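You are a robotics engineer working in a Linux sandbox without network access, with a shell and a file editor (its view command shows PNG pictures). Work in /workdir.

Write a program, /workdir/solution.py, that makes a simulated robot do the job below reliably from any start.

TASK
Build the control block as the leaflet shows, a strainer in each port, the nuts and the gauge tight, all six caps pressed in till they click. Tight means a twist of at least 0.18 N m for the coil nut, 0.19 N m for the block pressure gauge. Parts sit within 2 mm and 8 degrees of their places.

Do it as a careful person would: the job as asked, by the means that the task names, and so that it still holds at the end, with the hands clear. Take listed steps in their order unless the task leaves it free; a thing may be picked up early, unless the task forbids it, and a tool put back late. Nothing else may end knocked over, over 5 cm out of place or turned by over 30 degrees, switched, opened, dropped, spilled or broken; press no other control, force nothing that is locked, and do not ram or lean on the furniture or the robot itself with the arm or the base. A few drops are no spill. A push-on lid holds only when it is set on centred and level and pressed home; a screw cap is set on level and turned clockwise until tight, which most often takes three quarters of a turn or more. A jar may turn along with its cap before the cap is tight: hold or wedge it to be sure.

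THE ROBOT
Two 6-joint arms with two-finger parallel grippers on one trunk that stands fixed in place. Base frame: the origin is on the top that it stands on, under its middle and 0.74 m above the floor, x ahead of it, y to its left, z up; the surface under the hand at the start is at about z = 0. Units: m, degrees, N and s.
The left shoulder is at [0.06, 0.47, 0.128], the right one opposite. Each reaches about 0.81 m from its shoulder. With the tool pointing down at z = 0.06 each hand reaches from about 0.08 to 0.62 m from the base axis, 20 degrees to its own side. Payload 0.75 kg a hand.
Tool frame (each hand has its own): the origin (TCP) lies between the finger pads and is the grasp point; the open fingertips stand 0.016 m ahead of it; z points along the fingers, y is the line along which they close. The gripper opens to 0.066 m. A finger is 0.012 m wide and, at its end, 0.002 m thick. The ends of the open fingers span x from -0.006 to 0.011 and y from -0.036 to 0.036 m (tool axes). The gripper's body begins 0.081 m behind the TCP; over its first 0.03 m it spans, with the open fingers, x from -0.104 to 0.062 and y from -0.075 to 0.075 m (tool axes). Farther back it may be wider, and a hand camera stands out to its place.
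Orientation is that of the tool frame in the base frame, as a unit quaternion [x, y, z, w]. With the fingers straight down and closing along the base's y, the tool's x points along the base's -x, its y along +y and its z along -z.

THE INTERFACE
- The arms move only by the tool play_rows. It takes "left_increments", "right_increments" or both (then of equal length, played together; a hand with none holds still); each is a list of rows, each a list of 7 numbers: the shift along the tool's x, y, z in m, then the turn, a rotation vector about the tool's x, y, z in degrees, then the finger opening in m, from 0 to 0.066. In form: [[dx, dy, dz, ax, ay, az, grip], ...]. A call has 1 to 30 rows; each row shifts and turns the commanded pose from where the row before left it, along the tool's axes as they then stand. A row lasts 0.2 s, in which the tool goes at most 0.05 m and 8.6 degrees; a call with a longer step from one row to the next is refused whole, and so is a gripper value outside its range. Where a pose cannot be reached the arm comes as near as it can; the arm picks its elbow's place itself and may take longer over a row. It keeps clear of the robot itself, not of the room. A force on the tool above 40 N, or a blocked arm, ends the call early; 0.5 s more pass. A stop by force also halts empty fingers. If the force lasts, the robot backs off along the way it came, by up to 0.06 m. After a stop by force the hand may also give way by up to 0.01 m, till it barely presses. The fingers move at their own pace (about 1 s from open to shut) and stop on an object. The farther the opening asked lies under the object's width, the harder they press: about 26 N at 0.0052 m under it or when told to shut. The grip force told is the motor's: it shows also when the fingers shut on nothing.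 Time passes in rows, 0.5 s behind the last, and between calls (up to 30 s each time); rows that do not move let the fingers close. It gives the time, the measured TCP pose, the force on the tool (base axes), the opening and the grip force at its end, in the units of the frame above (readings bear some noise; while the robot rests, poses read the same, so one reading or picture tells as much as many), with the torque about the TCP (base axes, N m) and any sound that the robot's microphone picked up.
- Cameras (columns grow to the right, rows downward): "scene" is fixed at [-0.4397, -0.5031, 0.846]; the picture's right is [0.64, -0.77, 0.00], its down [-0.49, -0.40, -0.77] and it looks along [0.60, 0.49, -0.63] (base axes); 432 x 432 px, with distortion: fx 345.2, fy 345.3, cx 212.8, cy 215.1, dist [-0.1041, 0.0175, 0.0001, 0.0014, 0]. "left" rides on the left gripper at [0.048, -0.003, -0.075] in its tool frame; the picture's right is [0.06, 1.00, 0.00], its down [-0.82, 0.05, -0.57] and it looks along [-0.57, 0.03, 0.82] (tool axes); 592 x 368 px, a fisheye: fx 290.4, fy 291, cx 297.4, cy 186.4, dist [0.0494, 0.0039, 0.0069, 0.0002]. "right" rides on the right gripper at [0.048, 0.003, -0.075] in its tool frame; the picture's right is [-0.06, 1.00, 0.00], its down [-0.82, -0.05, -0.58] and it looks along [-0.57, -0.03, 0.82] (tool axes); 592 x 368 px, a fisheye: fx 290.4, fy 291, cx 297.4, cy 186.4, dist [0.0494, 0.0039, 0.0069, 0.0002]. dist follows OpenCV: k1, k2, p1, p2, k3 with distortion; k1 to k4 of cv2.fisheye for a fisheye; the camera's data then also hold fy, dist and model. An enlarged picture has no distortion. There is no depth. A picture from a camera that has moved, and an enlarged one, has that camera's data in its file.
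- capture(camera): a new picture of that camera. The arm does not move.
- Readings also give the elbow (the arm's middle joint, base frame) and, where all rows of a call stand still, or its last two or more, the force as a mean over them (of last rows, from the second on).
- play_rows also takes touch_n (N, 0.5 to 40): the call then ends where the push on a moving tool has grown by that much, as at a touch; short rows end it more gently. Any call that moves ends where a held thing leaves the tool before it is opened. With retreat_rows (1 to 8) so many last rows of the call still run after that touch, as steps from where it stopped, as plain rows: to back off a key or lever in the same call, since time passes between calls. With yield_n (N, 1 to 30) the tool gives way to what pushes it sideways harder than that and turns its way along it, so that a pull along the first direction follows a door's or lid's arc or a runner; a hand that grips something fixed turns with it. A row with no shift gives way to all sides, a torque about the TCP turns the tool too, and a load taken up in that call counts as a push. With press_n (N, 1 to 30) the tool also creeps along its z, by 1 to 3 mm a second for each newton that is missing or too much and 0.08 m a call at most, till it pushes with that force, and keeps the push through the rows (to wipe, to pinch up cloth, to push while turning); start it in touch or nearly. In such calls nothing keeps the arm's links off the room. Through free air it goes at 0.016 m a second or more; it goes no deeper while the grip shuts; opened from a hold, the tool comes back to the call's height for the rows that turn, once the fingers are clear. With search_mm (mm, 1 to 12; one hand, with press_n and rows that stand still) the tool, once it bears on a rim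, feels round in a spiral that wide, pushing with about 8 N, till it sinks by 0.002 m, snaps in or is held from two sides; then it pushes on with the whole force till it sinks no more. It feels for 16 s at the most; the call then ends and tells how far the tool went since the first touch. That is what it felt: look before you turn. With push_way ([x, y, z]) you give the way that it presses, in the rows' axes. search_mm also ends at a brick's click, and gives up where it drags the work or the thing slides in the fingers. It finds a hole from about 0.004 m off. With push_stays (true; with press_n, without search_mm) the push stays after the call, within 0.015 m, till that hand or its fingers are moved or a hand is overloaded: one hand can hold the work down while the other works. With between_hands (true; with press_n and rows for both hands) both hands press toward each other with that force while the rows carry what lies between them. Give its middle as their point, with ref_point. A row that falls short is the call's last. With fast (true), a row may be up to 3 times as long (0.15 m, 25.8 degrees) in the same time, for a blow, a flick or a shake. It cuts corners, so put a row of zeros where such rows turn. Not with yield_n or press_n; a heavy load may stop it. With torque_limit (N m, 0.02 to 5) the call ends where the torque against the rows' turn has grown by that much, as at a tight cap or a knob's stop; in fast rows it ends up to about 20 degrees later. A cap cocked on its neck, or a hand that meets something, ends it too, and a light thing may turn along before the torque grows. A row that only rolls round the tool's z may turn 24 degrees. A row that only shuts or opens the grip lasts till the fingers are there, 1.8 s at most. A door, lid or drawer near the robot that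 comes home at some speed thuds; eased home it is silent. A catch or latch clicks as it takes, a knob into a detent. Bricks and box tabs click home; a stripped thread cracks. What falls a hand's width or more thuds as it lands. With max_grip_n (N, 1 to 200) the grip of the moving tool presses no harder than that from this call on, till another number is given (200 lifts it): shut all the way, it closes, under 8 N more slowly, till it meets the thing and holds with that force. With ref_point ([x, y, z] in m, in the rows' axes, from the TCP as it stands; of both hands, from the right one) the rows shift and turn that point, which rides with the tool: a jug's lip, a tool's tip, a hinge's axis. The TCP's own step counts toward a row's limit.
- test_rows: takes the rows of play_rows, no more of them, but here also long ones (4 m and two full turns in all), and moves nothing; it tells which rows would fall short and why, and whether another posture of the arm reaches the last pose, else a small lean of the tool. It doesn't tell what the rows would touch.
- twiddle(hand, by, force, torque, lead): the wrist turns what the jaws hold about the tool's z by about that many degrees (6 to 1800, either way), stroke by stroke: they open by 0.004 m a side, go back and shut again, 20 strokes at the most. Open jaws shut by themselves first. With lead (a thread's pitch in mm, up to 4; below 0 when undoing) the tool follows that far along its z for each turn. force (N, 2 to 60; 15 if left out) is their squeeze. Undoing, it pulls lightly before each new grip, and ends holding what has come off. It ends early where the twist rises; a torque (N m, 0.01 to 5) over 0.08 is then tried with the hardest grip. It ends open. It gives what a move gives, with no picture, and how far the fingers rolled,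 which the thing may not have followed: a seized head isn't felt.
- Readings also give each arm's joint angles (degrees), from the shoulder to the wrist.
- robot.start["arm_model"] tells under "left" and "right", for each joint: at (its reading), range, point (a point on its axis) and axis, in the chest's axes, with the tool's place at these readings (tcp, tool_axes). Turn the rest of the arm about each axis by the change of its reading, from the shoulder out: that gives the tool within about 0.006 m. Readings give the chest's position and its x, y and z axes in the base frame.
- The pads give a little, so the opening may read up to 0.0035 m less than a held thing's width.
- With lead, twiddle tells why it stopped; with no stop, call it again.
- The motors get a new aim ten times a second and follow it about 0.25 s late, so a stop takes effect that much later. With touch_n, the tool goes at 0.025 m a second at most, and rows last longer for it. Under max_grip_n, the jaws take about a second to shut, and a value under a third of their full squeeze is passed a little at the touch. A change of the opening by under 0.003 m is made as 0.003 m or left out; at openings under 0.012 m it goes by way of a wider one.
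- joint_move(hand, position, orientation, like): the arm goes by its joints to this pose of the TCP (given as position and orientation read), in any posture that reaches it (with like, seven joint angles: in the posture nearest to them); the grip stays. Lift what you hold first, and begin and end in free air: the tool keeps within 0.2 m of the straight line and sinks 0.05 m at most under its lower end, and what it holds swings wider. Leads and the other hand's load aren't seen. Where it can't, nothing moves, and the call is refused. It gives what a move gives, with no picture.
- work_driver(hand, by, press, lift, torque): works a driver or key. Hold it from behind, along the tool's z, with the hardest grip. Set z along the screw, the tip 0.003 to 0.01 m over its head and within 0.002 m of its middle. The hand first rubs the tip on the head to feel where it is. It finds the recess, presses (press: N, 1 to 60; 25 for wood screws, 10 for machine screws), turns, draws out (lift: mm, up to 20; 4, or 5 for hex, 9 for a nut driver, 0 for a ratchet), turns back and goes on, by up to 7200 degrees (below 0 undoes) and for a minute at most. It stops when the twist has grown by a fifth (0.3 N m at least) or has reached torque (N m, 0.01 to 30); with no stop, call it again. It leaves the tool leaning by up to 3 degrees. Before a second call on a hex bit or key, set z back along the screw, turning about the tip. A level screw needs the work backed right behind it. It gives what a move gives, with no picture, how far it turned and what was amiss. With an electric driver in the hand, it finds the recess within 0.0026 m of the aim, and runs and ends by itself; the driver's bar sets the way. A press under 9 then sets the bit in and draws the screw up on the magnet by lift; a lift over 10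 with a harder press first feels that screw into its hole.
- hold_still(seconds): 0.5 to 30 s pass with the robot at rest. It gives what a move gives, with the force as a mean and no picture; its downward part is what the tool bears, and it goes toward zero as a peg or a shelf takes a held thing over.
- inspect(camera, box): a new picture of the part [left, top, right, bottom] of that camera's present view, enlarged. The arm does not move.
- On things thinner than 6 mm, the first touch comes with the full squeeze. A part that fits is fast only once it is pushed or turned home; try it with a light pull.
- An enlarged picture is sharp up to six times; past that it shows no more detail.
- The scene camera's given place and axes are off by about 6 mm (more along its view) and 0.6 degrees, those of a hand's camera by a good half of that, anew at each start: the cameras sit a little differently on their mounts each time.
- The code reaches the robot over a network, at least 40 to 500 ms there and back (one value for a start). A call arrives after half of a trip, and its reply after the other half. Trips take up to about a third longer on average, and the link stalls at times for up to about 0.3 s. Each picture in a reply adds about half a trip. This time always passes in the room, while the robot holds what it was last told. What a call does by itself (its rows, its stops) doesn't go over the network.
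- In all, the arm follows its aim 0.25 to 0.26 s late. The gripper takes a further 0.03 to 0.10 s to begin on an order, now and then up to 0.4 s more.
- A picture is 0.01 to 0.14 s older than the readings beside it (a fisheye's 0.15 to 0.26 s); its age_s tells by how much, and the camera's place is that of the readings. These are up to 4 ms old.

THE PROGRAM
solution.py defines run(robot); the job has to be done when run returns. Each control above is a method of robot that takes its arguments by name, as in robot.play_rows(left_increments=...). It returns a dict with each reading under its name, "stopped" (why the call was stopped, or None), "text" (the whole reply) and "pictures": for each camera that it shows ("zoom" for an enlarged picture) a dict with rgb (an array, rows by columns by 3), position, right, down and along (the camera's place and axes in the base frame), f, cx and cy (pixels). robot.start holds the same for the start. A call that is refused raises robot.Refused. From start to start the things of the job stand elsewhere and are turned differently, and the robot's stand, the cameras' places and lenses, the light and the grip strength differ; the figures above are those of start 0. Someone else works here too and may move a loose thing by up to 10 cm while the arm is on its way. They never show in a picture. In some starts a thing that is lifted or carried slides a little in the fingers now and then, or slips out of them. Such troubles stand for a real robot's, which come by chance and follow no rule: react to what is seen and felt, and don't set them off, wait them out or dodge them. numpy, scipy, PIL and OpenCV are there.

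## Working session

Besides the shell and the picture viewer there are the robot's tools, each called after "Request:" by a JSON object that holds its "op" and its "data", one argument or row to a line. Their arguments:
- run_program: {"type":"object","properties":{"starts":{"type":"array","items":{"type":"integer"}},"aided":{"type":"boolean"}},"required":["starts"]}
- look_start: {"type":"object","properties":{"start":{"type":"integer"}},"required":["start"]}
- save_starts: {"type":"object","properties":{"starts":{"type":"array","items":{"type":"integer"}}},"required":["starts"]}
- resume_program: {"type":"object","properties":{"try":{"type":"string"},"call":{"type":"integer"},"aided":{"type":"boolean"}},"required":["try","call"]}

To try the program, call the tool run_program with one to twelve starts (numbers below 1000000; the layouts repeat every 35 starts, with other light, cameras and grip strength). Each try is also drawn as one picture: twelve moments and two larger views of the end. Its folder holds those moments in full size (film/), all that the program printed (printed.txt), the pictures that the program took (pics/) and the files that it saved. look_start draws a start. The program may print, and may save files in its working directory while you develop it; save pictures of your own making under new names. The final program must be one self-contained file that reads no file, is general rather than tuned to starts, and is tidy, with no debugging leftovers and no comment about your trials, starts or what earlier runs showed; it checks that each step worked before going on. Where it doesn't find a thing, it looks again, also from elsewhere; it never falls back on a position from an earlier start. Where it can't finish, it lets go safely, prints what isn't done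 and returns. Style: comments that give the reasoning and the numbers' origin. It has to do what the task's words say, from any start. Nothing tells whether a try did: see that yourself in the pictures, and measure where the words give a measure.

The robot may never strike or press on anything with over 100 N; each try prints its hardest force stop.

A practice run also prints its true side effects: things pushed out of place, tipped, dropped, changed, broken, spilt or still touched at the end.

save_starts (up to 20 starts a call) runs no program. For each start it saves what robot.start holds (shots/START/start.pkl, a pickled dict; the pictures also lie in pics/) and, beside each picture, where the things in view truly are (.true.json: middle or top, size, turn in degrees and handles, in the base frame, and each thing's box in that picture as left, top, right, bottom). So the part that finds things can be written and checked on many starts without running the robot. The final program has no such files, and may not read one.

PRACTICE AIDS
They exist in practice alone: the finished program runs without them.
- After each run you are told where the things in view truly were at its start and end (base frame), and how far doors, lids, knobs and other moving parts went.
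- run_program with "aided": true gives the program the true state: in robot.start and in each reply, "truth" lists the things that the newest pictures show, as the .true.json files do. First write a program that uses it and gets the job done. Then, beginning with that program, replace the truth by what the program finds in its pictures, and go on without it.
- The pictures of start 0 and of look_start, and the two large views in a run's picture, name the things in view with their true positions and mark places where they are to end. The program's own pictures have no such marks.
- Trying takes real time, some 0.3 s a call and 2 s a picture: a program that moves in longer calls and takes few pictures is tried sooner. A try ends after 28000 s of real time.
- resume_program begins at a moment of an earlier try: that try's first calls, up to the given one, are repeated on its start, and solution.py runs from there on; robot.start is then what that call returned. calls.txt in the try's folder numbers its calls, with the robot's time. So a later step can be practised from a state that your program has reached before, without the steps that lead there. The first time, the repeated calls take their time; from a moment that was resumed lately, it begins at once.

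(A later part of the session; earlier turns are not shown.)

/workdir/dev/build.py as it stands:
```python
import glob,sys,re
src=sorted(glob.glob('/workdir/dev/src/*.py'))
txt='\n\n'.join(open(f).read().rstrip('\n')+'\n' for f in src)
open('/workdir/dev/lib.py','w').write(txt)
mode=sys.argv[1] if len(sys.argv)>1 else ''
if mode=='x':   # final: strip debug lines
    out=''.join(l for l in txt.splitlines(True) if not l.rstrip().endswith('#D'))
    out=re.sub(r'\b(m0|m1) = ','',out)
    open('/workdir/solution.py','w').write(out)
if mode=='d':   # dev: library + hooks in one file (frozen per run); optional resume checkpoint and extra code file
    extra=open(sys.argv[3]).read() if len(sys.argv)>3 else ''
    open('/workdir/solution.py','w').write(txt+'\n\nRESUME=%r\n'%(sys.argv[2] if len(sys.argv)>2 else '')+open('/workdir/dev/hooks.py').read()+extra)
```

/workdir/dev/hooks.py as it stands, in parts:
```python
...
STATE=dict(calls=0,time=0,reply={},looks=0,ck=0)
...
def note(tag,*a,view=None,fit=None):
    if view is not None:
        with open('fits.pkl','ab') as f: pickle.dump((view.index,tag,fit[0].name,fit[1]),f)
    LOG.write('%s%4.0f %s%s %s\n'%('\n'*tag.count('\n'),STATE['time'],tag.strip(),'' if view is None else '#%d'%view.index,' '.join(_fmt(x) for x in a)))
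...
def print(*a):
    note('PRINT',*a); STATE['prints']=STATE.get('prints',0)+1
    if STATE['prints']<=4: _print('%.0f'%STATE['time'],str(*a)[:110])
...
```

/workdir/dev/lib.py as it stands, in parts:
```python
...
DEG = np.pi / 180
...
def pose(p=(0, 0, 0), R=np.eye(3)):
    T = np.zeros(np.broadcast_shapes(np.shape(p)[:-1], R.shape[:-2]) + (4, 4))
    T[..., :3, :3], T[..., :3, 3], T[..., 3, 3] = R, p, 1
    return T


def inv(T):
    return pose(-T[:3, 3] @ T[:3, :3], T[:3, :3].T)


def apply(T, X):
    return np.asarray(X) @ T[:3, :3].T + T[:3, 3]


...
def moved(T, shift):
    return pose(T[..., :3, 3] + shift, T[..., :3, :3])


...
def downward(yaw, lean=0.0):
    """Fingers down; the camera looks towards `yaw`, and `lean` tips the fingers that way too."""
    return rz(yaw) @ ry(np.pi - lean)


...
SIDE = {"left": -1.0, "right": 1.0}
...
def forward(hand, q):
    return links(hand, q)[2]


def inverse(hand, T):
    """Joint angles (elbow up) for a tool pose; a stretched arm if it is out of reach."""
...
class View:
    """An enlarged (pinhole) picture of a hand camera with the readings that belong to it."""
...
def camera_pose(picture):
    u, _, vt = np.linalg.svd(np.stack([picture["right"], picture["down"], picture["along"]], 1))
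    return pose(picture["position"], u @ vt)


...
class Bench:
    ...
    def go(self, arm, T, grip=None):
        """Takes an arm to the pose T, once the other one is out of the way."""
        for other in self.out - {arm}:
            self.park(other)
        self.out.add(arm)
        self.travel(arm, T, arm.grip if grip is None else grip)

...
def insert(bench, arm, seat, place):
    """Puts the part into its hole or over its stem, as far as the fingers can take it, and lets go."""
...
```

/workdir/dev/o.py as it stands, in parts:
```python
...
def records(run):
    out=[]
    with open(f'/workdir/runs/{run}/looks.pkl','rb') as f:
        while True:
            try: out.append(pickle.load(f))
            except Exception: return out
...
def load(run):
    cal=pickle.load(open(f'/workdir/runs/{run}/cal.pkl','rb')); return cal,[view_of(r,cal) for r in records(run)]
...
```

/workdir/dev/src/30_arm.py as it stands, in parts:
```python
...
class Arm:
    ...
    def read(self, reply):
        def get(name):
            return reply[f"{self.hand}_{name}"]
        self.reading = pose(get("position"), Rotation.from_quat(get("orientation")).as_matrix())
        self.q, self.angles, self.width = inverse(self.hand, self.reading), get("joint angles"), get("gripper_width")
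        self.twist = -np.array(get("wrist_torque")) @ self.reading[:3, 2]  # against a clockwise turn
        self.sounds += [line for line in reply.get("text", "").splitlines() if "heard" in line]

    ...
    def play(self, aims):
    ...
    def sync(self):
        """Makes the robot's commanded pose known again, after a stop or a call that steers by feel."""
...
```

Request:
{"op": "run_program", "data": {
  "starts": [0,3,4,10],
  "aided": true
}}

```text
start 0: the program ran to its end; ended at 10 s after 5 calls; force stops 0; side effects: none; picture: runs/018_start0/film.png
truly, at the start (base frame, m): coil spacer middle [0.184, 0.102, 0.005], turned 27.0 degrees; valve coil middle [0.425, 0.115, 0.022], turned -122.0 degrees; port strainer middle [0.266, -0.265, 0.011], turned -142.0 degrees; coil spacer middle [0.276, 0.356, 0.005], turned -27.0 degrees; valve coil middle [0.43, 0.314, 0.022], turned 60.0 degrees; port strainer middle [0.159, -0.19, 0.011], turned 44.0 degrees; coil spacer middle [0.091, 0.331, 0.005], turned 29.0 degrees; valve coil middle [0.316, 0.483, 0.022], turned -22.0 degrees; port strainer middle [0.272, -0.313, 0.011], turned -31.0 degrees; coil nut middle [0.235, 0.102, 0.007], turned -87.0 degrees; terminal cap middle [0.223, -0.315, 0.01], turned 178.0 degrees; block port cap middle [0.079, 0.051, 0.012], turned -49.0 degrees; coil nut middle [0.056, 0.22, 0.007], turned 105.0 degrees; terminal cap middle [0.142, 0.018, 0.01], turned -8.0 degrees; block port cap middle [0.245, -0.18, 0.012], turned 159.0 degrees; coil nut middle [0.153, 0.279, 0.007], turned 60.0 degrees
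truly, at the end (base frame, m): coil spacer middle [0.184, 0.102, 0.005], turned 27.0 degrees; valve coil middle [0.425, 0.115, 0.022], turned -122.0 degrees; port strainer middle [0.266, -0.265, 0.011], turned -142.0 degrees; coil spacer middle [0.276, 0.356, 0.005], turned -27.0 degrees; valve coil middle [0.43, 0.314, 0.022], turned 60.0 degrees; port strainer middle [0.159, -0.19, 0.011], turned 44.0 degrees; coil spacer middle [0.091, 0.331, 0.005], turned 29.0 degrees; valve coil middle [0.316, 0.483, 0.022], turned -22.0 degrees; port strainer middle [0.272, -0.313, 0.011], turned -31.0 degrees; coil nut middle [0.235, 0.102, 0.007], turned -87.0 degrees; terminal cap middle [0.223, -0.315, 0.01], turned 178.0 degrees; block port cap middle [0.079, 0.051, 0.012], turned -49.0 degrees; coil nut middle [0.056, 0.22, 0.007], turned 105.0 degrees; terminal cap middle [0.142, 0.018, 0.01], turned -8.0 degrees; block port cap middle [0.245, -0.18, 0.012], turned 159.0 degrees; coil nut middle [0.153, 0.279, 0.007], turned 60.0 degrees
ook(self,*a,**k); pic=STATE['reply']['pictures']['zoom']; v.index=STATE['looks']; STATE['looks']+=1
  File "solution.py", line 644, in look
    self.read(reply)
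    ~~~~~~~~~^^^^^^^
  File "solution.py", line 616, in read
    self.reading = pose(get("position"), Rotation.from_quat(get("orientation")).as_matrix())
                        ~~~^^^^^^^^^^^^
  File "solution.py", line 615, in get
    return reply[f"{self.hand}_{name}"]
           ~~~~~^^^^^^^^^^^^^^^^^^^^^^^
KeyError: 'left_position'

done [] setbacks 0 sim 9 real 9 cpu 0

start 3: the program ran to its end; ended at 7 s after 5 calls; force stops 0; side effects: none; picture: runs/018_start3/film.png
truly, at the start (base frame, m): coil spacer middle [0.425, 0.348, 0.005], turned 159.0 degrees; valve coil middle [0.311, 0.299, 0.022], turned 111.0 degrees; port strainer middle [0.474, -0.332, 0.011], turned 5.0 degrees; coil spacer middle [0.161, 0.11, 0.005], turned 71.0 degrees; valve coil middle [0.48, 0.443, 0.022], turned 73.0 degrees; port strainer middle [0.07, -0.336, 0.011], turned -84.0 degrees; coil spacer middle [0.332, 0.388, 0.005], turned 145.0 degrees; valve coil middle [0.332, 0.554, 0.022], turned 137.0 degrees; port strainer middle [0.403, 0.114, 0.011], turned 44.0 degrees; coil nut middle [0.399, 0.164, 0.007], turned 38.0 degrees; terminal cap middle [0.279, -0.388, 0.01], turned -23.0 degrees; block port cap middle [0.435, 0.009, 0.012], turned -101.0 degrees; coil nut middle [0.234, 0.126, 0.007], turned -120.0 degrees; terminal cap middle [0.08, 0.142, 0.01], turned 111.0 degrees; block port cap middle [0.175, -0.027, 0.012], turned 56.0 degrees; coil nut middle [0.141, 0.256, 0.007], turned -126.0 degrees
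truly, at the end (base frame, m): coil spacer middle [0.425, 0.348, 0.005], turned 159.0 degrees; valve coil middle [0.311, 0.299, 0.022], turned 111.0 degrees; port strainer middle [0.474, -0.332, 0.011], turned 5.0 degrees; coil spacer middle [0.161, 0.11, 0.005], turned 71.0 degrees; valve coil middle [0.48, 0.443, 0.022], turned 73.0 degrees; port strainer middle [0.07, -0.336, 0.011], turned -84.0 degrees; coil spacer middle [0.332, 0.388, 0.005], turned 145.0 degrees; valve coil middle [0.332, 0.554, 0.022], turned 137.0 degrees; port strainer middle [0.403, 0.114, 0.011], turned 44.0 degrees; coil nut middle [0.399, 0.164, 0.007], turned 38.0 degrees; terminal cap middle [0.279, -0.388, 0.01], turned -23.0 degrees; block port cap middle [0.435, 0.009, 0.012], turned -101.0 degrees; coil nut middle [0.234, 0.126, 0.007], turned -120.0 degrees; terminal cap middle [0.08, 0.142, 0.01], turned 111.0 degrees; block port cap middle [0.175, -0.027, 0.012], turned 56.0 degrees; coil nut middle [0.141, 0.256, 0.007], turned -126.0 degrees
ook(self,*a,**k); pic=STATE['reply']['pictures']['zoom']; v.index=STATE['looks']; STATE['looks']+=1
  File "solution.py", line 644, in look
    self.read(reply)
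    ~~~~~~~~~^^^^^^^
  File "solution.py", line 616, in read
    self.reading = pose(get("position"), Rotation.from_quat(get("orientation")).as_matrix())
                        ~~~^^^^^^^^^^^^
  File "solution.py", line 615, in get
    return reply[f"{self.hand}_{name}"]
           ~~~~~^^^^^^^^^^^^^^^^^^^^^^^
KeyError: 'left_position'

done [] setbacks 0 sim 6 real 6 cpu 0

start 4: the program ran to its end; ended at 10 s after 5 calls; force stops 0; side effects: none; picture: runs/018_start4/film.png
truly, at the start (base frame, m): coil spacer middle [0.223, 0.235, 0.005], turned 65.0 degrees; valve coil middle [0.153, 0.295, 0.022], turned 166.0 degrees; port strainer middle [0.107, -0.089, 0.011], turned -150.0 degrees; coil spacer middle [0.241, 0.136, 0.005], turned -127.0 degrees; valve coil middle [0.056, 0.207, 0.022], turned -23.0 degrees; port strainer middle [0.341, -0.197, 0.011], turned 102.0 degrees; coil spacer middle [0.316, 0.179, 0.005], turned -42.0 degrees; valve coil middle [0.438, 0.414, 0.022], turned 167.0 degrees; port strainer middle [0.113, -0.178, 0.011], turned -24.0 degrees; coil nut middle [0.184, 0.093, 0.007], turned 11.0 degrees; terminal cap middle [0.164, -0.328, 0.01], turned -128.0 degrees; block port cap middle [0.125, 0.009, 0.012], turned 48.0 degrees; coil nut middle [0.289, 0.245, 0.007], turned -163.0 degrees; terminal cap middle [0.21, -0.455, 0.01], turned -176.0 degrees; block port cap middle [0.194, -0.076, 0.012], turned 23.0 degrees; coil nut middle [0.413, 0.227, 0.007], turned -150.0 degrees
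truly, at the end (base frame, m): coil spacer middle [0.223, 0.235, 0.005], turned 65.0 degrees; valve coil middle [0.153, 0.295, 0.022], turned 166.0 degrees; port strainer middle [0.107, -0.089, 0.011], turned -150.0 degrees; coil spacer middle [0.241, 0.136, 0.005], turned -127.0 degrees; valve coil middle [0.056, 0.207, 0.022], turned -23.0 degrees; port strainer middle [0.341, -0.197, 0.011], turned 102.0 degrees; coil spacer middle [0.316, 0.179, 0.005], turned -42.0 degrees; valve coil middle [0.438, 0.414, 0.022], turned 167.0 degrees; port strainer middle [0.113, -0.178, 0.011], turned -24.0 degrees; coil nut middle [0.184, 0.093, 0.007], turned 11.0 degrees; terminal cap middle [0.164, -0.328, 0.01], turned -128.0 degrees; block port cap middle [0.125, 0.009, 0.012], turned 48.0 degrees; coil nut middle [0.289, 0.245, 0.007], turned -163.0 degrees; terminal cap middle [0.21, -0.455, 0.01], turned -176.0 degrees; block port cap middle [0.194, -0.076, 0.012], turned 23.0 degrees; coil nut middle [0.413, 0.227, 0.007], turned -150.0 degrees
ook(self,*a,**k); pic=STATE['reply']['pictures']['zoom']; v.index=STATE['looks']; STATE['looks']+=1
  File "solution.py", line 644, in look
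    self.read(reply)
    ~~~~~~~~~^^^^^^^
  File "solution.py", line 616, in read
    self.reading = pose(get("position"), Rotation.from_quat(get("orientation")).as_matrix())
                        ~~~^^^^^^^^^^^^
  File "solution.py", line 615, in get
    return reply[f"{self.hand}_{name}"]
           ~~~~~^^^^^^^^^^^^^^^^^^^^^^^
KeyError: 'left_position'

done [] setbacks 0 sim 10 real 9 cpu 0

start 10: the program ran to its end; ended at 8 s after 5 calls; force stops 0; side effects: none; picture: runs/018_start10/film.png
truly, at the start (base frame, m): coil spacer middle [0.084, 0.25, 0.005], turned -91.0 degrees; valve coil middle [0.351, 0.229, 0.022], turned 166.0 degrees; port strainer middle [0.261, -0.388, 0.011], turned -123.0 degrees; coil spacer middle [0.143, 0.021, 0.005], turned 158.0 degrees; valve coil middle [0.44, 0.395, 0.022], turned -85.0 degrees; port strainer middle [-0.002, -0.352, 0.011], turned 57.0 degrees; coil spacer middle [0.401, 0.119, 0.005], turned -120.0 degrees; valve coil middle [0.225, 0.054, 0.022], turned 153.0 degrees; port strainer middle [0.106, -0.35, 0.011], turned 62.0 degrees; coil nut middle [0.38, 0.308, 0.007], turned 42.0 degrees; terminal cap middle [0.541, -0.332, 0.01], turned -169.0 degrees; block port cap middle [0.358, -0.203, 0.012], turned -99.0 degrees; coil nut middle [0.402, 0.051, 0.007], turned 2.0 degrees; terminal cap middle [0.24, -0.058, 0.01], turned -30.0 degrees; block port cap middle [0.241, -0.112, 0.012], turned 53.0 degrees; coil nut middle [0.154, 0.333, 0.007], turned -29.0 degrees
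truly, at the end (base frame, m): coil spacer middle [0.084, 0.25, 0.005], turned -91.0 degrees; valve coil middle [0.351, 0.229, 0.022], turned 166.0 degrees; port strainer middle [0.261, -0.388, 0.011], turned -123.0 degrees; coil spacer middle [0.143, 0.021, 0.005], turned 158.0 degrees; valve coil middle [0.44, 0.395, 0.022], turned -85.0 degrees; port strainer middle [-0.002, -0.352, 0.011], turned 57.0 degrees; coil spacer middle [0.401, 0.119, 0.005], turned -120.0 degrees; valve coil middle [0.225, 0.054, 0.022], turned 153.0 degrees; port strainer middle [0.106, -0.35, 0.011], turned 62.0 degrees; coil nut middle [0.38, 0.308, 0.007], turned 42.0 degrees; terminal cap middle [0.541, -0.332, 0.01], turned -169.0 degrees; block port cap middle [0.358, -0.203, 0.012], turned -99.0 degrees; coil nut middle [0.402, 0.051, 0.007], turned 2.0 degrees; terminal cap middle [0.24, -0.058, 0.01], turned -30.0 degrees; block port cap middle [0.241, -0.112, 0.012], turned 53.0 degrees; coil nut middle [0.154, 0.333, 0.007], turned -29.0 degrees
ook(self,*a,**k); pic=STATE['reply']['pictures']['zoom']; v.index=STATE['looks']; STATE['looks']+=1
  File "solution.py", line 644, in look
    self.read(reply)
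    ~~~~~~~~~^^^^^^^
  File "solution.py", line 616, in read
    self.reading = pose(get("position"), Rotation.from_quat(get("orientation")).as_matrix())
                        ~~~^^^^^^^^^^^^
  File "solution.py", line 615, in get
    return reply[f"{self.hand}_{name}"]
           ~~~~~^^^^^^^^^^^^^^^^^^^^^^^
KeyError: 'left_position'

done [] setbacks 0 sim 8 real 9 cpu 0
```

```bash
cd /workdir && cat > dev/ed.py <<'E'
def sub(f,a,b,n=1):
    import glob
    f=f if '/' in f else glob.glob('/workdir/dev/src/%s*'%f)[0]
    s=open(f).read(); assert s.count(a)==n,(f,a[:60],s.count(a)); open(f,'w').write(s.replace(a,b))
E
python3 - <<'E'
import sys; sys.path.insert(0,'dev')
from ed import sub
sub('30','''        reply = self.robot.inspect(camera=self.hand, box=[int(edge) for edge in box])
        self.read(reply)
        return View(reply["pictures"]["zoom"], self)
''','''        picture = self.robot.inspect(camera=self.hand, box=[int(edge) for edge in box])["pictures"]["zoom"]
        # The arm may have crept since its last reading; the picture tells where its camera is now.
        self.reading = moved(self.reading, picture["position"] - apply(self.reading, self.lens[:3, 3]))
        self.q = inverse(self.hand, self.reading)
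        return View(picture, self)
''')
E
python3 - <<'E'
import sys; sys.path.insert(0,'/workdir/dev')
from o import *
d=pickle.load(open('/workdir/shots/0/start.pkl','rb'))
for h in SIDE:
    R=pose(d[h+'_position'],Rotation.from_quat(d[h+'_orientation']).as_matrix()); lens=inv(R)@camera_pose(d['pictures'][h])
    print(d[h+'_position'],d[h+'_orientation'],d['pictures'][h]['position'],lens[:3,3]*1e3)
    E=np.array([apply(inv(r['reading']),r['pic']['position'])-lens[:3,3] for r in records('017_start0') if r['hand']==h])*1e3
    print(E.mean(0),E.std(0),np.abs(E).max(0))
E
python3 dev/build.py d
```

```text
[0.3188, 0.153, 0.2668] [0.003, 1.0, 0.008, -0.006] [0.27 0.15 0.34] [ 46.59  -2.57 -75.09]
[0.93 0.25 0.21] [0.53 0.67 0.17] [2.1  1.21 0.51]
[0.2651, -0.1162, 0.3058] [-0.003, 1.0, -0.009, -0.005] [ 0.22 -0.11  0.38] [ 47.42   2.95 -73.69]
[ 0.36 -0.15 -0.04] [0.44 0.36 0.21] [1.42 0.95 0.38]
```

Request:
{"op": "run_program", "data": {
  "starts": [0],
  "aided": true
}}

```text
start 0: the program ran to its end; ended at 2704 s after 1206 calls; force stops 0; side effects: none; picture: runs/019_start0/film.png
truly, at the start (base frame, m): coil spacer middle [0.184, 0.102, 0.005], turned 27.0 degrees; valve coil middle [0.425, 0.115, 0.022], turned -122.0 degrees; port strainer middle [0.266, -0.265, 0.011], turned -142.0 degrees; coil spacer middle [0.276, 0.356, 0.005], turned -27.0 degrees; valve coil middle [0.43, 0.314, 0.022], turned 60.0 degrees; port strainer middle [0.159, -0.19, 0.011], turned 44.0 degrees; coil spacer middle [0.091, 0.331, 0.005], turned 29.0 degrees; valve coil middle [0.316, 0.483, 0.022], turned -22.0 degrees; port strainer middle [0.272, -0.313, 0.011], turned -31.0 degrees; coil nut middle [0.235, 0.102, 0.007], turned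 -87.0 degrees; terminal cap middle [0.223, -0.315, 0.01], turned 178.0 degrees; block port cap middle [0.079, 0.051, 0.012], turned -49.0 degrees; coil nut middle [0.056, 0.22, 0.007], turned 105.0 degrees; terminal cap middle [0.142, 0.018, 0.01], turned -8.0 degrees; block port cap middle [0.245, -0.18, 0.012], turned 159.0 degrees; coil nut middle [0.153, 0.279, 0.007], turned 60.0 degrees
truly, at the end (base frame, m): coil spacer middle [0.345, 0.115, 0.07], turned -21.0 degrees; valve coil middle [0.334, -0.015, 0.096], turned -90.0 degrees; port strainer middle [0.284, 0.083, 0.036], turned 145.0 degrees; coil spacer middle [0.345, 0.05, 0.07], turned 173.0 degrees; valve coil middle [0.334, 0.049, 0.096], turned -89.0 degrees; port strainer middle [0.284, 0.018, 0.036], turned 22.0 degrees; coil spacer middle [0.345, -0.015, 0.07], turned -73.0 degrees; valve coil middle [0.334, 0.115, 0.096], turned -91.0 degrees; port strainer middle [0.284, -0.048, 0.036], turned 88.0 degrees; coil nut middle [0.345, -0.015, 0.125], turned -163.0 degrees; terminal cap middle [0.314, 0.116, 0.106], turned 24.0 degrees; block port cap middle [0.284, 0.082, 0.061], turned 28.0 degrees; coil nut middle [0.345, 0.05, 0.125], turned -103.0 degrees; terminal cap middle [0.314, 0.049, 0.106], turned -149.0 degrees; block port cap middle [0.284, -0.048, 0.061], turned -48.0 degrees; coil nut middle [0.345, 0.115, 0.125], turned -164.0 degrees
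327 strainer: the strainer does not go into its place
335 strainer: the strainer has slid in the fingers
646 port cap: the hand does not get to its place
726 port cap: no click was heard
done [3, 3, 1, 3, 3, 3, 3] setbacks 9 sim 2704 real 2869 cpu 88
```

```bash
cd /workdir; grep -v "^ *ck" runs/019_start0/log.txt | grep -v '^$' | cut -c1-170 | head -175
```

```text
 180 PICK strainer 1 right [162.9 -187.4] rest0 lean0
 210 confirm#37 108/0.89 [0.3 0.3 1.6 -0.0 0.0 -0.0] new
 216 grasp [0.6 -0.6 -1.1] [-0.6 0.3 -1.1] w12.6/13.8
 218 exam#38 38/0.69 [-1.1 -0.1 -0.6 -0.2 -0.8 -0.0] n0
 218 TO seat [285.5 21.7] lean1
 222 exam#39 37/0.67 [0.0 0.2 -0.2 -0.0 -0.1 -0.0] n0
 234 lower [0.7 2.2 3.5] 0.8°
 243 press 8 [0.2 0.5 17.5] 0.7°  the right went: [-0.0002, 0.0002, -0.0132]|stopped in row 2 (right): sank
 247 seat#40 28/0.64 [0.7 0.2 0.3 -0.0 -0.0 -0.0]
 247 FINISH strainer
 247 PICK strainer 2 right [270.5 -261.5] rest0 lean0
 256 confirm#41 107/0.88 [-0.4 0.5 1.7 0.0 0.0 -0.0] new
 268 grasp [-0.2 0.6 1.6] [1.3 -0.3 0.1] w12.8/13.8
 271 exam#42 42/0.74 [0.9 0.0 0.0 -0.3 -0.7 -0.0] n0
 271 TO seat [286.3 -43.3] lean1
 275 exam#43 46/0.81 [0.0 0.0 0.3 0.0 0.4 0.0] n0
 288 lower [0.7 -1.5 0.2] 0.2°
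 307 press 8 [2.0 6.5 29.9] 2.5°  the right went: [0.0005, 0.0005, -0.0029]
 326 press 12 [4.4 13.5 27.1] 5.1°  the right went: [0.0002, 0.0032, -0.0026]
 327 PRINT strainer: the strainer does not go into its place
 331 TO seat [286.3 -43.3] lean0
 335 exam#44 34/0.64 [-0.2 0.0 -5.8 0.4 -4.9 0.0] n3
 335 PRINT strainer: the strainer has slid in the fingers
 340 TO rest0 [190.0 -100.0] lean5
 345 exam#45 37/0.70 [-0.1 -0.0 -0.3 0.0 -0.3 0.0] n0
 350 lower [1.2 -0.1 1.2] 0.2°
 352 rested [0.0 1.4 3.0 0.2 -0.3 0.3]
 356 PICK strainer 2 right [277.7 -308.7] rest0 lean0
 362 confirm#47 106/0.86 [0.5 0.5 1.9 0.0 0.0 -0.0] new
 368 grasp [-0.9 -0.2 -1.2] [-0.1 0.5 0.3] w12.4/13.8
 371 exam#48 39/0.70 [-2.2 0.2 2.1 0.3 2.7 -0.0] n0
 371 TO seat [286.3 -43.3] lean3
 381 exam#49 38/0.68 [-0.8 -0.0 0.9 0.1 1.2 -0.0] n0
 385 lower [0.2 -0.4 0.5] 0.2°
 404 press 8 [1.1 1.3 25.5] 2.2°  the right went: [-0.0026, -0.0031, -0.0042]
 415 press 12 [1.4 -0.4 16.7] 4.6°  the right went: [-0.0008, -0.0033, -0.0088]|stopped in row 2 (right): sank
 420 seat#50 30/0.73 [-0.6 0.2 -0.1 -0.0 0.0 -0.0]
 420 FINISH strainer
 420 PICK strainer 0 left [188.8 -99.3] rest0 lean10
 432 confirm#51 100/0.81 [1.1 0.1 1.0 0.0 0.0 -0.0] new
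 449 grasp [-0.4 0.8 -1.2] [0.3 -0.4 0.3] w12.8/13.8
 452 exam#52 45/0.71 [-2.1 0.3 -0.1 -0.0 -0.6 0.0] n0
 452 TO seat [284.7 86.7] lean9
 461 exam#53 47/0.72 [0.2 -0.0 2.1 -0.4 -0.5 0.1] n0
 474 lower [1.4 -1.1 -2.1] 0.5°
 494 press 8 [-0.8 0.2 16.8] 3.0°  the left went: [0.0001, 0.0006, -0.0001]
 499 seat#54 26/0.68 [-0.1 -0.3 0.0 0.0 -0.0 -0.0]
 499 FINISH strainer
 499 PICK port cap 2 right [248.9 -176.3] rest0 lean0
 509 confirm#55 107/0.83 [0.3 0.0 0.2 0.0 0.0 -0.0] new
 519 grasp [0.1 0.4 0.1] [-0.4 -0.4 -0.2] w18.5/20.0
 522 exam#56 52/0.78 [0.5 0.2 -0.3 0.1 0.0 0.0] n0
 522 TO seat [286.3 -43.3] lean0
 529 exam#57 55/0.82 [0.2 -0.1 0.2 0.1 0.1 -0.0] n0
 541 lower [1.1 -1.9 2.5] 0.3°
 549 press 8 [-0.9 0.8 1.6] 1.9°  the right went: [-0.0013, -0.0037, -0.0067]|stopped in row 2 (right): sank
 567 press 12 [-0.8 1.6 1.1] 2.5°  the right went: [-0.0005, 0.0008, -0.0007]
 570 press 26 [-0.8 1.5 1.1] 2.7°  
 574 seat#58 115/0.88 [-0.5 0.6 1.0 -0.0 0.0 0.0]
 574 FINISH port cap
 586 push 15 [0.1 1.5 30.1]  
 590 push 30 [-0.2 2.0 29.1] ['heard: snap'] heard: snap
 594 seat#59 112/0.85 [0.2 0.4 -0.4 -0.0 0.0 0.0]
 594 PICK port cap 1 left [207.8 -26.2] rest0 lean0
 606 confirm#60 99/0.76 [0.1 -0.4 -0.8 -0.0 -0.0 -0.0] new
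 621 grasp [0.2 0.1 0.3] [-0.8 -0.5 1.1] w18.7/20.0
 623 exam#61 48/0.77 [-1.2 0.4 -0.6 0.8 -0.4 -0.0] n0
 623 TO seat [285.5 21.7] lean1
 633 exam#62 41/0.68 [-0.3 -0.1 0.1 0.5 -0.2 0.0] n0
 646 lower [-1.7 2.8 -1.0] 0.5°
 646 PRINT port cap: the hand does not get to its place
 650 TO seat [285.5 21.7] lean1
 657 exam#63 49/0.80 [0.2 -0.0 -0.0 -0.0 0.1 0.0] n0
 661 lower [0.3 0.3 -1.5] 0.3°
 680 press 8 [-0.8 -1.9 1.7] 4.2°  the left went: [0.0003, 0.0013, -0.0046]
 700 press 12 [-0.8 -2.6 1.8] 5.6°  the left went: [0.0003, 0.0002, -0.0005]
 702 press 26 [-1.0 -2.8 2.0] 6.5°  
 706 seat#64 106/0.82 [-0.2 -0.1 0.5 0.0 0.0 -0.0]
 706 FINISH port cap
 718 push 15 [2.2 -3.6 29.5]  
 720 push 30 [2.3 -4.8 29.6]  
 726 seat#65 94/0.71 [0.2 0.1 0.1 0.0 0.0 -0.0]
 726 PRINT port cap: no click was heard
 726 FINISH port cap
 736 push 15 [1.6 -2.6 29.3]  
 739 push 30 [2.9 -6.5 29.5]  
 744 seat#66 91/0.69 [0.1 -0.1 0.1 -0.0 0.0 -0.0]
 744 PRINT port cap: no click was heard
 744 FINISH port cap
 752 push 15 [1.0 -1.2 29.3]  
 755 push 30 [1.5 -4.9 29.7]  
 760 seat#67 91/0.69 [0.3 -0.3 0.2 -0.0 0.0 0.0]
 760 PRINT port cap: no click was heard
 760 FINISH port cap
 770 push 15 [1.5 -1.4 29.5]  
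 773 push 30 [1.6 -2.2 28.3] ['heard: snap'] heard: snap
 778 seat#68 93/0.70 [0.4 -0.0 -0.7 -0.0 -0.0 0.0]
 778 PICK port cap 0 left [80.4 51.8] rest0 lean10
 784 confirm#69 104/0.79 [-0.3 0.5 -0.4 -0.0 0.0 0.0] new
 795 grasp [-0.5 -0.3 -2.2] [-1.1 -1.8 2.4] w22.8/20.0
 795 PRINT port cap: the fingers did not shut on the port cap as they should
 798 PICK port cap 0 left [80.2 52.3] rest0 lean10
 803 confirm#70 106/0.80 [-1.4 -2.5 0.2 0.0 -0.0 0.0] new
 815 grasp [0.3 -0.2 0.8] [0.1 -0.6 -0.0] w18.5/20.0
 817 exam#71 39/0.61 [-0.4 0.4 0.2 -0.1 -0.5 -0.0] n3
 817 TO seat [284.7 86.7] lean11
 822 exam#72 43/0.67 [0.0 -0.1 0.2 0.1 0.2 0.0] n0
 828 lower [0.1 0.2 -0.3] 0.5°
 837 press 8 [-1.4 1.2 0.3] 1.6°  the left went: [-0.001, 0.0019, -0.0066]|stopped in row 2 (left): sank
 856 press 12 [-1.0 -0.2 0.5] 5.7°  the left went: [-0.0013, 0.0013, -0.0007]
 859 press 26 [-0.5 -1.1 0.2] 6.1°  
 863 seat#73 119/0.88 [-0.1 0.3 0.7 0.0 -0.0 -0.0]
 863 FINISH port cap
 882 push 15 [-0.9 -0.3 29.4]  
 885 push 30 [-0.2 -1.4 28.4] ['heard: snap'] heard: snap
 890 seat#74 92/0.70 [0.3 -0.0 -1.1 0.0 0.0 0.0]
 890 PICK gauge 0 right [479.6 -350.3] rest0 lean0
 898 confirm#75 227/0.96 [-0.1 -0.1 0.6 0.0 0.0 -0.0] new
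 915 grasp [0.4 -0.4 -0.5] [-1.4 -0.7 -1.8] w47.9/48.6
 917 exam#76 179/0.95 [1.0 0.1 0.7 1.5 0.6 -0.0] n0
 917 TO seat [347.7 -77.1] lean2
 921 exam#77 180/0.96 [-0.0 -0.1 -0.0 0.1 -0.0 -0.0] n0
 934 lower [0.4 0.8 1.6] 0.5°
 954 press 8 [0.9 1.6 3.1] 2.6°  the right went: [-0.0005, -0.0001, -0.0024]
 958 seat#78 215/0.91 [-0.2 0.3 5.8 0.0 -0.0 -0.0]
 958 FINISH gauge
 975 hold [0.1 -0.2 0.4] idle0.10 w47.9
 992 stroke 164° 0.12 [-0.6 0.3 -0.7] 
1006 hold [-1.7 -0.7 -1.7] idle0.11 w47.4
1023 stroke 164° 0.17 [0.4 2.3 3.0] 
1033 hold [-0.3 -0.3 -0.4] idle0.13 w47.9
1050 stroke 163° 0.18 [-0.7 -0.0 -3.1] 
1064 hold [-1.5 -0.1 -1.0] idle0.12 w47.6
1083 stroke 164° 0.17 [-0.0 1.5 2.0] 
1098 hold [1.2 -0.2 0.9] idle0.08 w47.8
1105 stroke -48° -0.15 [-0.6 0.6 -1.1] stopped in row 22 (right): torque
1116 hold [-1.0 0.3 -0.6] idle0.12 w47.9
1118 nip [0.37, 0.39] 
1126 seat#79 210/0.89 [-0.1 0.0 0.8 0.0 0.0 -0.0]
1126 PICK spacer 1 left [273.1 360.3] rest0 lean0
1139 confirm#80 123/0.88 [-0.4 0.4 -1.0 -0.0 -0.0 0.0] new
1148 grasp [-0.4 -0.3 -0.3] [0.6 -0.7 -0.6] w26.5/28.0
1150 exam#81 69/0.75 [-1.7 0.3 -1.3 0.1 0.2 0.0] n0
1150 TO seat [346.3 55.1] lean0
1159 exam#82 72/0.78 [0.2 -0.1 -0.2 -0.3 -0.0 0.0] n0
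1171 lower [-0.1 -0.4 -0.9] 0.3°
1184 press 8 [0.1 0.7 -0.1] 1.8°  
1189 seat#83 101/0.90 [-0.1 0.4 -1.1 0.0 -0.0 0.0]
1189 FINISH spacer
1189 PICK spacer 0 left [184.2 104.7] rest0 lean0
1194 confirm#84 122/0.88 [-0.1 0.0 -0.3 -0.0 0.0 0.0] new
1203 grasp [0.3 -0.6 0.3] [0.6 -0.0 -0.1] w26.9/28.0
1205 exam#85 86/0.90 [-1.4 0.2 2.8 0.0 -0.3 -0.0] n0
1205 TO seat [345.5 120.1] lean0
1209 exam#86 87/0.92 [-0.0 0.1 -0.1 0.1 -0.0 -0.0] n0
1212 lower [0.0 0.3 0.9] 0.4°
1234 press 8 [0.1 -0.7 -2.7] 0.7°  the left went: [-0.0001, 0.0001, -0.0017]
1239 seat#87 94/0.85 [-0.2 -0.5 -1.1 0.0 0.0 0.0]
1239 FINISH spacer
1239 PICK spacer 2 left [88.9 332.9] rest0 lean10
1244 confirm#88 122/0.89 [-0.3 -0.4 -0.7 0.0 -0.0 0.0] new
1254 grasp [-0.5 -0.8 0.6] [0.0 -0.5 0.4] w26.9/28.0
1256 exam#89 85/0.88 [-1.0 0.3 -0.2 0.3 -0.5 0.1] n0
1256 TO seat [347.1 -9.9] lean11
1261 exam#90 76/0.78 [-0.3 -0.0 0.2 0.3 0.2 0.1] n0
1273 lower [-0.4 -0.1 -0.1] 0.5°
1287 press 8 [-2.9 0.0 1.5] 1.4°  
1292 seat#91 88/0.84 [-0.0 0.5 -1.1 0.0 0.0 0.0]
1292 FINISH spacer
1292 PICK coil 1 left [427.6 319.6] rest0 lean0
1299 confirm#92 144/0.77 [0.0 -0.0 0.0 0.0 0.0 0.0] 
1310 grasp [0.0 0.5 -0.1] [0.5 -0.3 0.3] w35.9/36.0
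1312 exam#93 115/0.83 [-0.7 0.2 -0.3 0.0 -0.5 0.4] n0
1312 TO seat [346.3 55.1] lean0
1319 exam#94 124/0.89 [0.1 -0.0 0.1 0.0 0.1 0.0] n0
```

View /workdir/runs/019_start0/film.png

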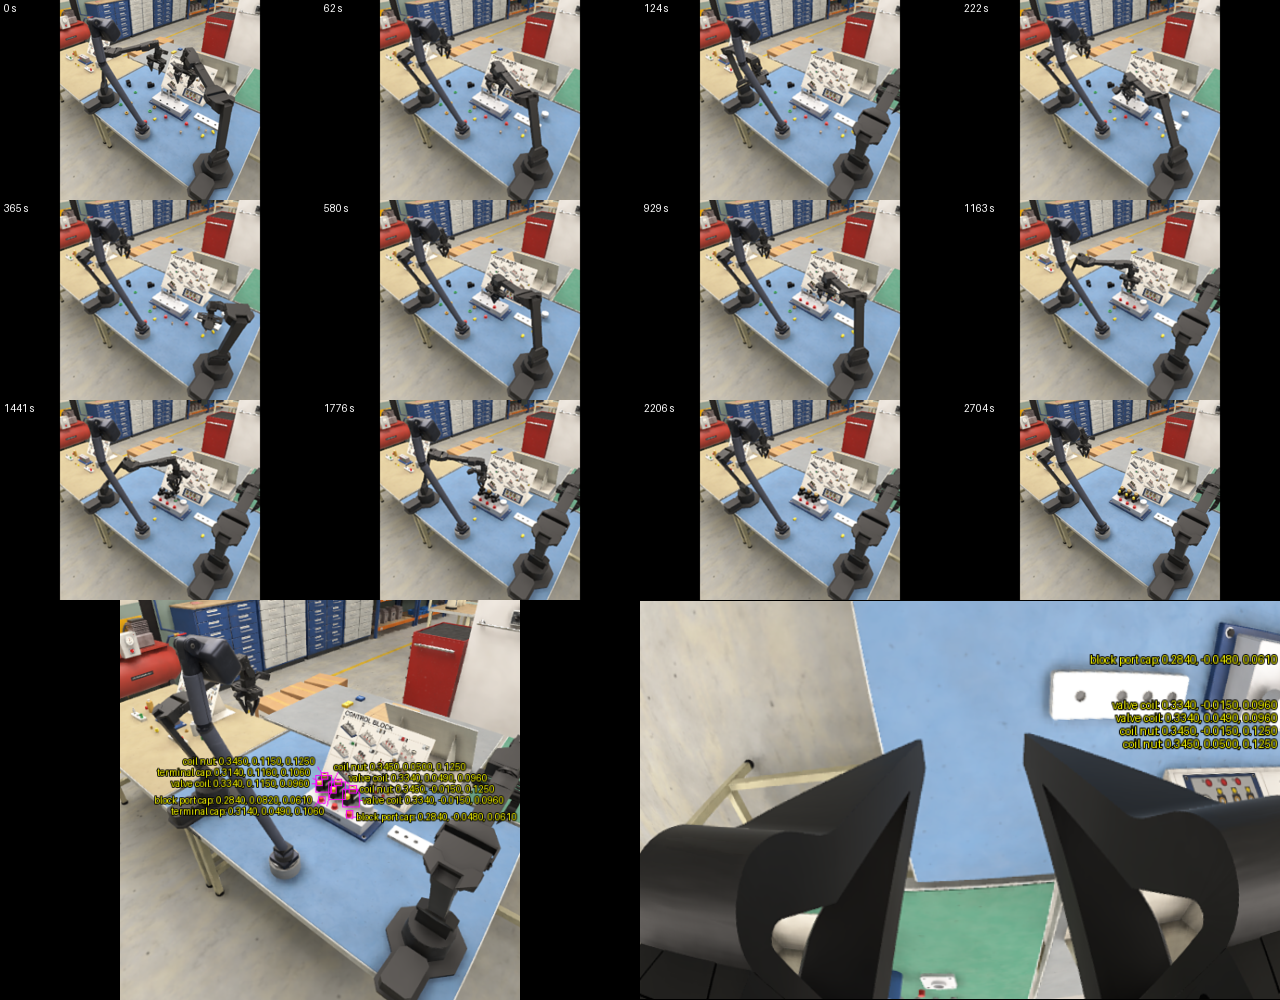

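```bash
cd /workdir && grep -v "^ *ck" runs/019_start0/log.txt | grep -v '^$' | cut -c1-130 | tail -n +176 | grep -v -E "exam|confirm" | head -170
```

```text
1331 lower [0.5 -2.4 3.9] 0.6°
1344 press 8 [-2.0 -0.9 16.8] 2.4°  the left went: [-0.0025, -0.0021, -0.0361]|stopped in row 2 (left): sank
1348 press 12 [-2.0 -1.2 -1.4] 1.0°  the left went: [0.0005, -0.0009, -0.0176]|stopped in row 2 (left): sank
1353 seat#95 121/0.70 [0.1 -0.6 -0.8 0.0 0.0 0.8]
1353 FINISH coil
1353 PICK coil 0 left [311.0 487.9] rest0 lean0
1372 grasp [0.4 0.4 -0.4] [0.3 0.7 -0.1] w39.8/40.0
1374 TO seat [345.5 120.1] lean1
1392 lower [0.2 1.0 -0.5] 0.1°
1415 press 8 [-0.1 -3.1 -0.8] 3.1°  the left went: [-0.0002, 0.0001, -0.0001]
1419 seat#99 146/0.69 [-0.1 0.1 -0.8 -0.0 0.0 -1.1]
1419 FINISH coil
1419 PICK coil 2 left [424.7 120.7] rest0 lean10
1435 grasp [0.5 0.5 1.4] [-0.5 -0.8 -0.2] w39.8/40.0
1438 TO seat [347.1 -9.9] lean10
1443 lower [-0.1 -0.4 -1.1] 0.2°
1466 press 8 [-0.0 -2.7 -0.3] 3.0°  the left went: [0.0, 0.0002, -0.0001]
1471 seat#103 149/0.68 [0.4 -0.5 -1.0 0.0 -0.0 -0.3]
1471 FINISH coil
1471 PICK nut 1 left [54.8 221.0] rest0 lean0
1488 grasp [0.1 -0.4 -0.4] [0.0 0.1 -0.7] w25.7/26.4
1491 TO seat [346.3 55.1] lean0
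1504 lower [-0.4 -0.3 1.4] 0.2°
1523 press 8 [0.9 -0.6 -1.1] 1.1°  the left went: [0.0022, -0.0001, -0.0063]|stopped in row 2 (left): sank
1528 seat#107 76/0.55 [0.6 0.1 6.2 -0.0 -0.0 -0.0]
1528 FINISH nut
1548 hold [-0.2 -0.7 0.7] idle0.12 w25.8
1555 stroke 164° 0.16 [-1.0 -0.2 -1.4] 
1569 hold [-1.6 1.7 -0.9] idle0.12 w25.5
1577 stroke 164° 0.12 [2.0 -2.8 -0.5] 
1591 hold [-0.2 -0.6 -0.1] idle0.11 w25.7
1602 stroke 164° 0.13 [-2.4 0.8 0.1] 
1612 hold [0.2 -0.3 -0.2] idle0.14 w26.0
1619 stroke 163° 0.12 [-1.6 0.1 -0.7] 
1629 hold [0.1 -0.5 -0.1] idle0.14 w25.7
1636 stroke 163° 0.17 [-1.7 0.2 0.0] 
1650 hold [0.7 -1.1 -0.9] idle0.12 w25.7
1657 stroke 164° 0.14 [-1.9 0.2 0.5] 
1670 hold [0.4 0.4 -0.3] idle0.10 w25.8
1677 stroke 84° -0.03 [0.1 1.3 -0.3] stopped in row 24 (left): torque
1690 hold [-0.5 0.3 -0.4] idle0.11 w25.3
1694 nip [0.19, 0.15, 0.24, 0.31] 
1700 seat#108 94/0.69 [-0.1 0.2 1.1 0.0 -0.0 -0.0]
1702 seat#109 170/0.74 [0.3 -0.6 -1.0 -0.0 -0.0 0.7]
1702 PICK nut 0 left [151.2 281.3] rest0 lean0
1722 grasp [-0.5 0.5 -1.6] [-0.6 -0.3 -0.9] w26.0/26.4
1725 TO seat [345.5 120.1] lean0
1744 lower [0.1 -0.5 0.5] 0.1°
1753 press 8 [1.0 -0.0 3.7] 2.3°  the left went: [-0.0014, 0.0025, -0.0057]|stopped in row 2 (left): sank
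1757 seat#113 94/0.69 [-0.6 -0.0 6.0 0.0 -0.0 -0.0]
1757 FINISH nut
1776 hold [0.2 0.1 0.5] idle0.06 w25.7
1784 stroke 164° 0.18 [-1.3 -0.4 -0.2] 
1798 hold [-0.2 -0.5 -1.3] idle0.11 w25.7
1806 stroke 163° 0.15 [0.2 -1.4 2.7] 
1820 hold [0.0 0.4 -0.3] idle0.10 w25.8
1830 stroke 164° 0.13 [-1.1 -0.2 0.2] 
1840 hold [-0.3 0.1 0.3] idle0.14 w25.7
1847 stroke 163° 0.13 [-0.8 -0.1 0.2] 
1861 hold [-0.6 0.1 0.8] idle0.07 w25.5
1868 stroke 164° 0.11 [-0.7 -0.6 -1.4] 
1880 hold [-0.5 0.3 0.0] idle0.10 w26.0
1886 stroke 164° 0.16 [-0.5 -0.6 -0.5] 
1900 hold [0.1 -1.6 0.2] idle0.12 w25.7
1908 stroke 13° 0.03 [-1.7 1.0 0.5] stopped in row 18 (left): torque
1914 hold [0.1 0.5 -0.6] idle0.11 w25.8
1922 nip [0.14, 0.13, 0.17, 0.22, 0.26, 0.28, 0.28, 0.28] 
1929 seat#114 97/0.71 [-0.5 0.2 1.6 0.0 0.0 -0.0]
1931 seat#115 158/0.70 [0.1 0.0 -1.1 0.0 0.0 -1.3]
1931 PICK nut 2 left [235.1 106.1] rest0 lean10
1951 grasp [-0.6 -0.5 0.6] [-0.2 -1.3 0.9] w25.8/26.4
1954 TO seat [347.1 -9.9] lean10
1971 lower [-0.1 0.3 1.1] 0.2°
1986 press 8 [-1.4 -1.6 0.4] 2.8°  the left went: [-0.0005, -0.0019, -0.005]|stopped in row 2 (left): sank
1990 seat#119 89/0.66 [-0.0 -0.7 6.1 0.0 -0.0 -0.0]
1990 FINISH nut
2016 hold [0.9 1.2 2.4] idle0.10 w25.8
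2023 stroke 164° 0.14 [-1.1 -0.3 -3.0] 
2036 hold [-0.6 0.0 -0.3] idle0.11 w25.7
2046 stroke 164° 0.15 [-0.3 1.8 5.0] 
2058 PRINT nut: the hand does not get to its place
2060 FINISH nut
2073 hold [0.8 2.0 0.3] idle0.11 w25.7
2080 stroke 163° 0.11 [-0.9 -0.9 -3.7] 
2092 PRINT nut: the hand does not get to its place
2094 FINISH nut
2108 hold [-1.4 -2.2 -1.1] idle0.09 w25.5
2114 stroke 163° 0.13 [0.0 2.9 0.2] 
2128 hold [-0.4 -0.4 0.5] idle0.14 w25.8
2136 stroke 163° 0.18 [-0.3 1.1 -1.4] 
2150 hold [0.7 0.0 -2.0] idle0.12 w25.5
2160 stroke 164° 0.14 [-0.4 0.8 1.0] 
2170 hold [-0.0 -0.2 -0.6] idle0.11 w25.7
2178 stroke 119° 0.04 [-1.3 1.7 0.1] stopped in row 27 (right): torque
2187 hold [-0.3 0.0 0.4] idle0.07 w25.7
2189 nip [0.37, 0.3] 
2196 seat#120 102/0.74 [-0.5 -0.3 1.2 -0.0 -0.0 -0.0]
2199 seat#121 179/0.82 [0.9 -0.1 -0.3 0.0 -0.0 -0.3]
2199 PICK terminal cap 0 left [143.9 20.5] rest1 lean0
2223 grasp [-0.6 -0.7 1.6] [1.2 -0.7 -0.5] w17.7/19.0
2226 TO rest1 [198.5 71.5] lean0
2234 lower [0.2 -1.2 0.1] 0.3°
2237 rested [2.7 1.0 1.1 -0.1 0.3 -0.3]
2241 PICK terminal cap 1 left [189.9 81.5] rest1 lean45
2255 grasp [-0.4 -0.4 0.5] [-0.2 0.3 -0.4] w17.7/19.0
2258 TO rest0 [190.0 -80.0] lean45
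2276 lower [1.6 -0.0 1.4] 0.3°
2278 rested [2.0 -0.4 -1.4 -0.4 -0.3 0.3]
2282 PICK terminal cap 1 left [189.4 -78.1] rest0 lean20
2294 grasp [-0.0 -0.4 0.8] [-0.7 -0.6 0.8] w17.7/19.0
2297 TO seat [315.1 53.7] lean20
2306 lower [0.3 -0.4 -1.8] 0.6°
2321 press 8 [0.2 -2.1 10.7] 2.2°  the left went: [-0.0014, -0.0001, -0.0033]|stopped in row 2 (left): sank
2331 press 12 [-2.2 -0.9 -2.1] 4.9°  the left went: [-0.0027, 0.0023, -0.0128]|stopped in row 2 (left): sank
2333 press 26 [-2.0 -1.1 -2.1] 6.0°  
2338 seat#133 89/0.92 [-0.1 -0.2 -0.5 0.0 0.0 0.0]
2338 FINISH terminal cap
2352 push 15 [-1.2 0.1 28.9]  
2355 push 30 [-0.0 -1.8 27.5] ['heard: snap'] heard: snap
2360 seat#134 96/0.95 [0.1 0.1 -1.2 -0.0 0.0 0.0]
2360 PICK terminal cap 2 right [228.4 -311.7] rest1 lean0
2382 grasp [0.9 0.1 0.9] [-0.1 0.2 0.2] w17.7/19.0
2385 TO rest1 [198.5 -71.5] lean0
2400 lower [-1.2 1.0 -1.7] 0.4°
2402 rested [-3.3 2.2 0.8 0.1 -0.0 -0.0]
2406 PICK terminal cap 2 right [191.0 -82.1] rest1 lean45
2428 grasp [0.1 0.4 -0.3] [0.5 0.0 -2.1] w17.7/19.0
2430 TO rest0 [190.0 0.0] lean45
2445 lower [-0.3 1.5 0.5] 0.2°
2448 rested [0.6 1.5 0.8 0.0 0.2 -0.2]
2451 PICK terminal cap 0 left [190.8 -1.4] rest0 lean20
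2481 grasp [-0.4 -0.7 1.6] [-0.5 0.6 0.2] w17.7/19.0
2484 TO seat [314.1 120.4] lean20
2502 lower [1.0 1.2 -0.7] 0.3°
2514 press 8 [0.7 -0.4 0.6] 2.7°  the left went: [-0.002, 0.0051, -0.0071]|stopped in row 2 (left): sank
2533 press 12 [1.2 -1.1 0.5] 5.8°  the left went: [-0.0009, 0.001, -0.0005]
2535 press 26 [1.7 -1.2 0.4] 6.4°  
2540 seat#146 90/0.88 [-0.1 -0.4 0.7 0.0 0.0 0.0]
2540 FINISH terminal cap
2549 push 15 [-0.4 -2.1 28.2]  
2552 push 30 [0.8 -3.8 27.1] ['heard: snap'] heard: snap
2557 seat#147 92/0.92 [0.1 -0.2 -1.3 -0.0 0.0 0.0]
2557 PICK terminal cap 2 right [302.3 -351.3] rest1 lean10
2579 grasp [-0.4 0.4 0.2] [-0.1 0.2 0.1] w23.0/24.0
2581 TO rest1 [198.5 -71.5] lean0
2593 lower [-0.4 1.5 0.0] 0.3°
2596 rested [-1.1 -2.0 0.5 -0.1 0.3 0.1]
2599 PICK terminal cap 2 right [190.4 -81.1] rest1 lean45
2616 grasp [-0.8 0.2 -0.5] [1.0 -1.1 -1.6] w17.7/19.0
2618 TO rest0 [190.0 0.0] lean45
2636 lower [-0.6 -0.6 -0.4] 0.8°
2638 rested [-1.4 -0.6 5.4 -0.5 0.3 -0.6]
2642 PICK terminal cap 2 left [190.4 1.4] rest0 lean20
2664 grasp [-0.5 0.2 2.4] [0.1 -0.1 -0.2] w17.7/19.0
2667 TO seat [316.5 -10.2] lean20
2684 lower [-0.2 0.2 0.7] 0.4°
2694 press 8 [0.1 -0.6 -1.0] 2.0° ['heard: snap'] the left went: [0.0002, 0.0002, -0.0016]|heard: snap|stopped in row 2 (left): sa
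2699 seat#159 89/0.88 [-0.8 -0.4 -0.3 0.0 -0.0 -0.0]
2699 FINISH terminal cap
```

```bash
cd /workdir
cat > dev/e1.py <<'E'

def experiment(job):
    b=job.bench; rng=np.random.default_rng(1); D=[]
    for a in b.arms: a.sync()
    for a in b.arms:
        k=-SIDE[a.hand]
        for P,(p,yaw) in enumerate((((.30,.03*k,.16),-40*k),((.2,.25*k,.155),30))):
            b.go(a,pose(p,downward(yaw*DEG))); base=inverse(a.hand,a.aim)
            def rec(tag):
                r=STATE['reply']; D.append((a.hand,P,tag,inverse(a.hand,a.aim),a.q.copy(),np.array(a.angles),np.r_[r[a.hand+'_wrist_force'],r[a.hand+'_wrist_torque']],STATE['time'],a.reading))
            def to(d,n,tag):
                q0=inverse(a.hand,a.aim); a.play([forward(a.hand,q0+(base+d-q0)*min(1,(i+1)/n)) for i in range(n+1)]); rec(tag)
            rec('0'); s=np.array([.4,-1,.8,.5,.6,.7])*.12*DEG
            for i in list(range(1,20))+list(range(18,-6,-1))+list(range(-4,14)): to(s*i,1,'stair')
            for i in range(3): to(s*13,1,'rest')
            for i in range(40):
                d=rng.uniform(-1,1,6)*np.array([.7,1.5,1.2,1,1,1])*DEG+np.array([0,-1,0,0,0,0])*DEG; n=(1,4)[i%2]; to(d,n,'jump%d'%n)
            if P==0:
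                pic=a.robot.inspect(camera=a.hand,box=[126,0,466,340])['pictures']['zoom']; note('lens',apply(inv(a.reading),pic['position']),a.lens[:3,3])
    pickle.dump(D,open('joints.pkl','wb'))
E
python3 dev/build.py d "" dev/e1.py
```

```text
(no output)
```

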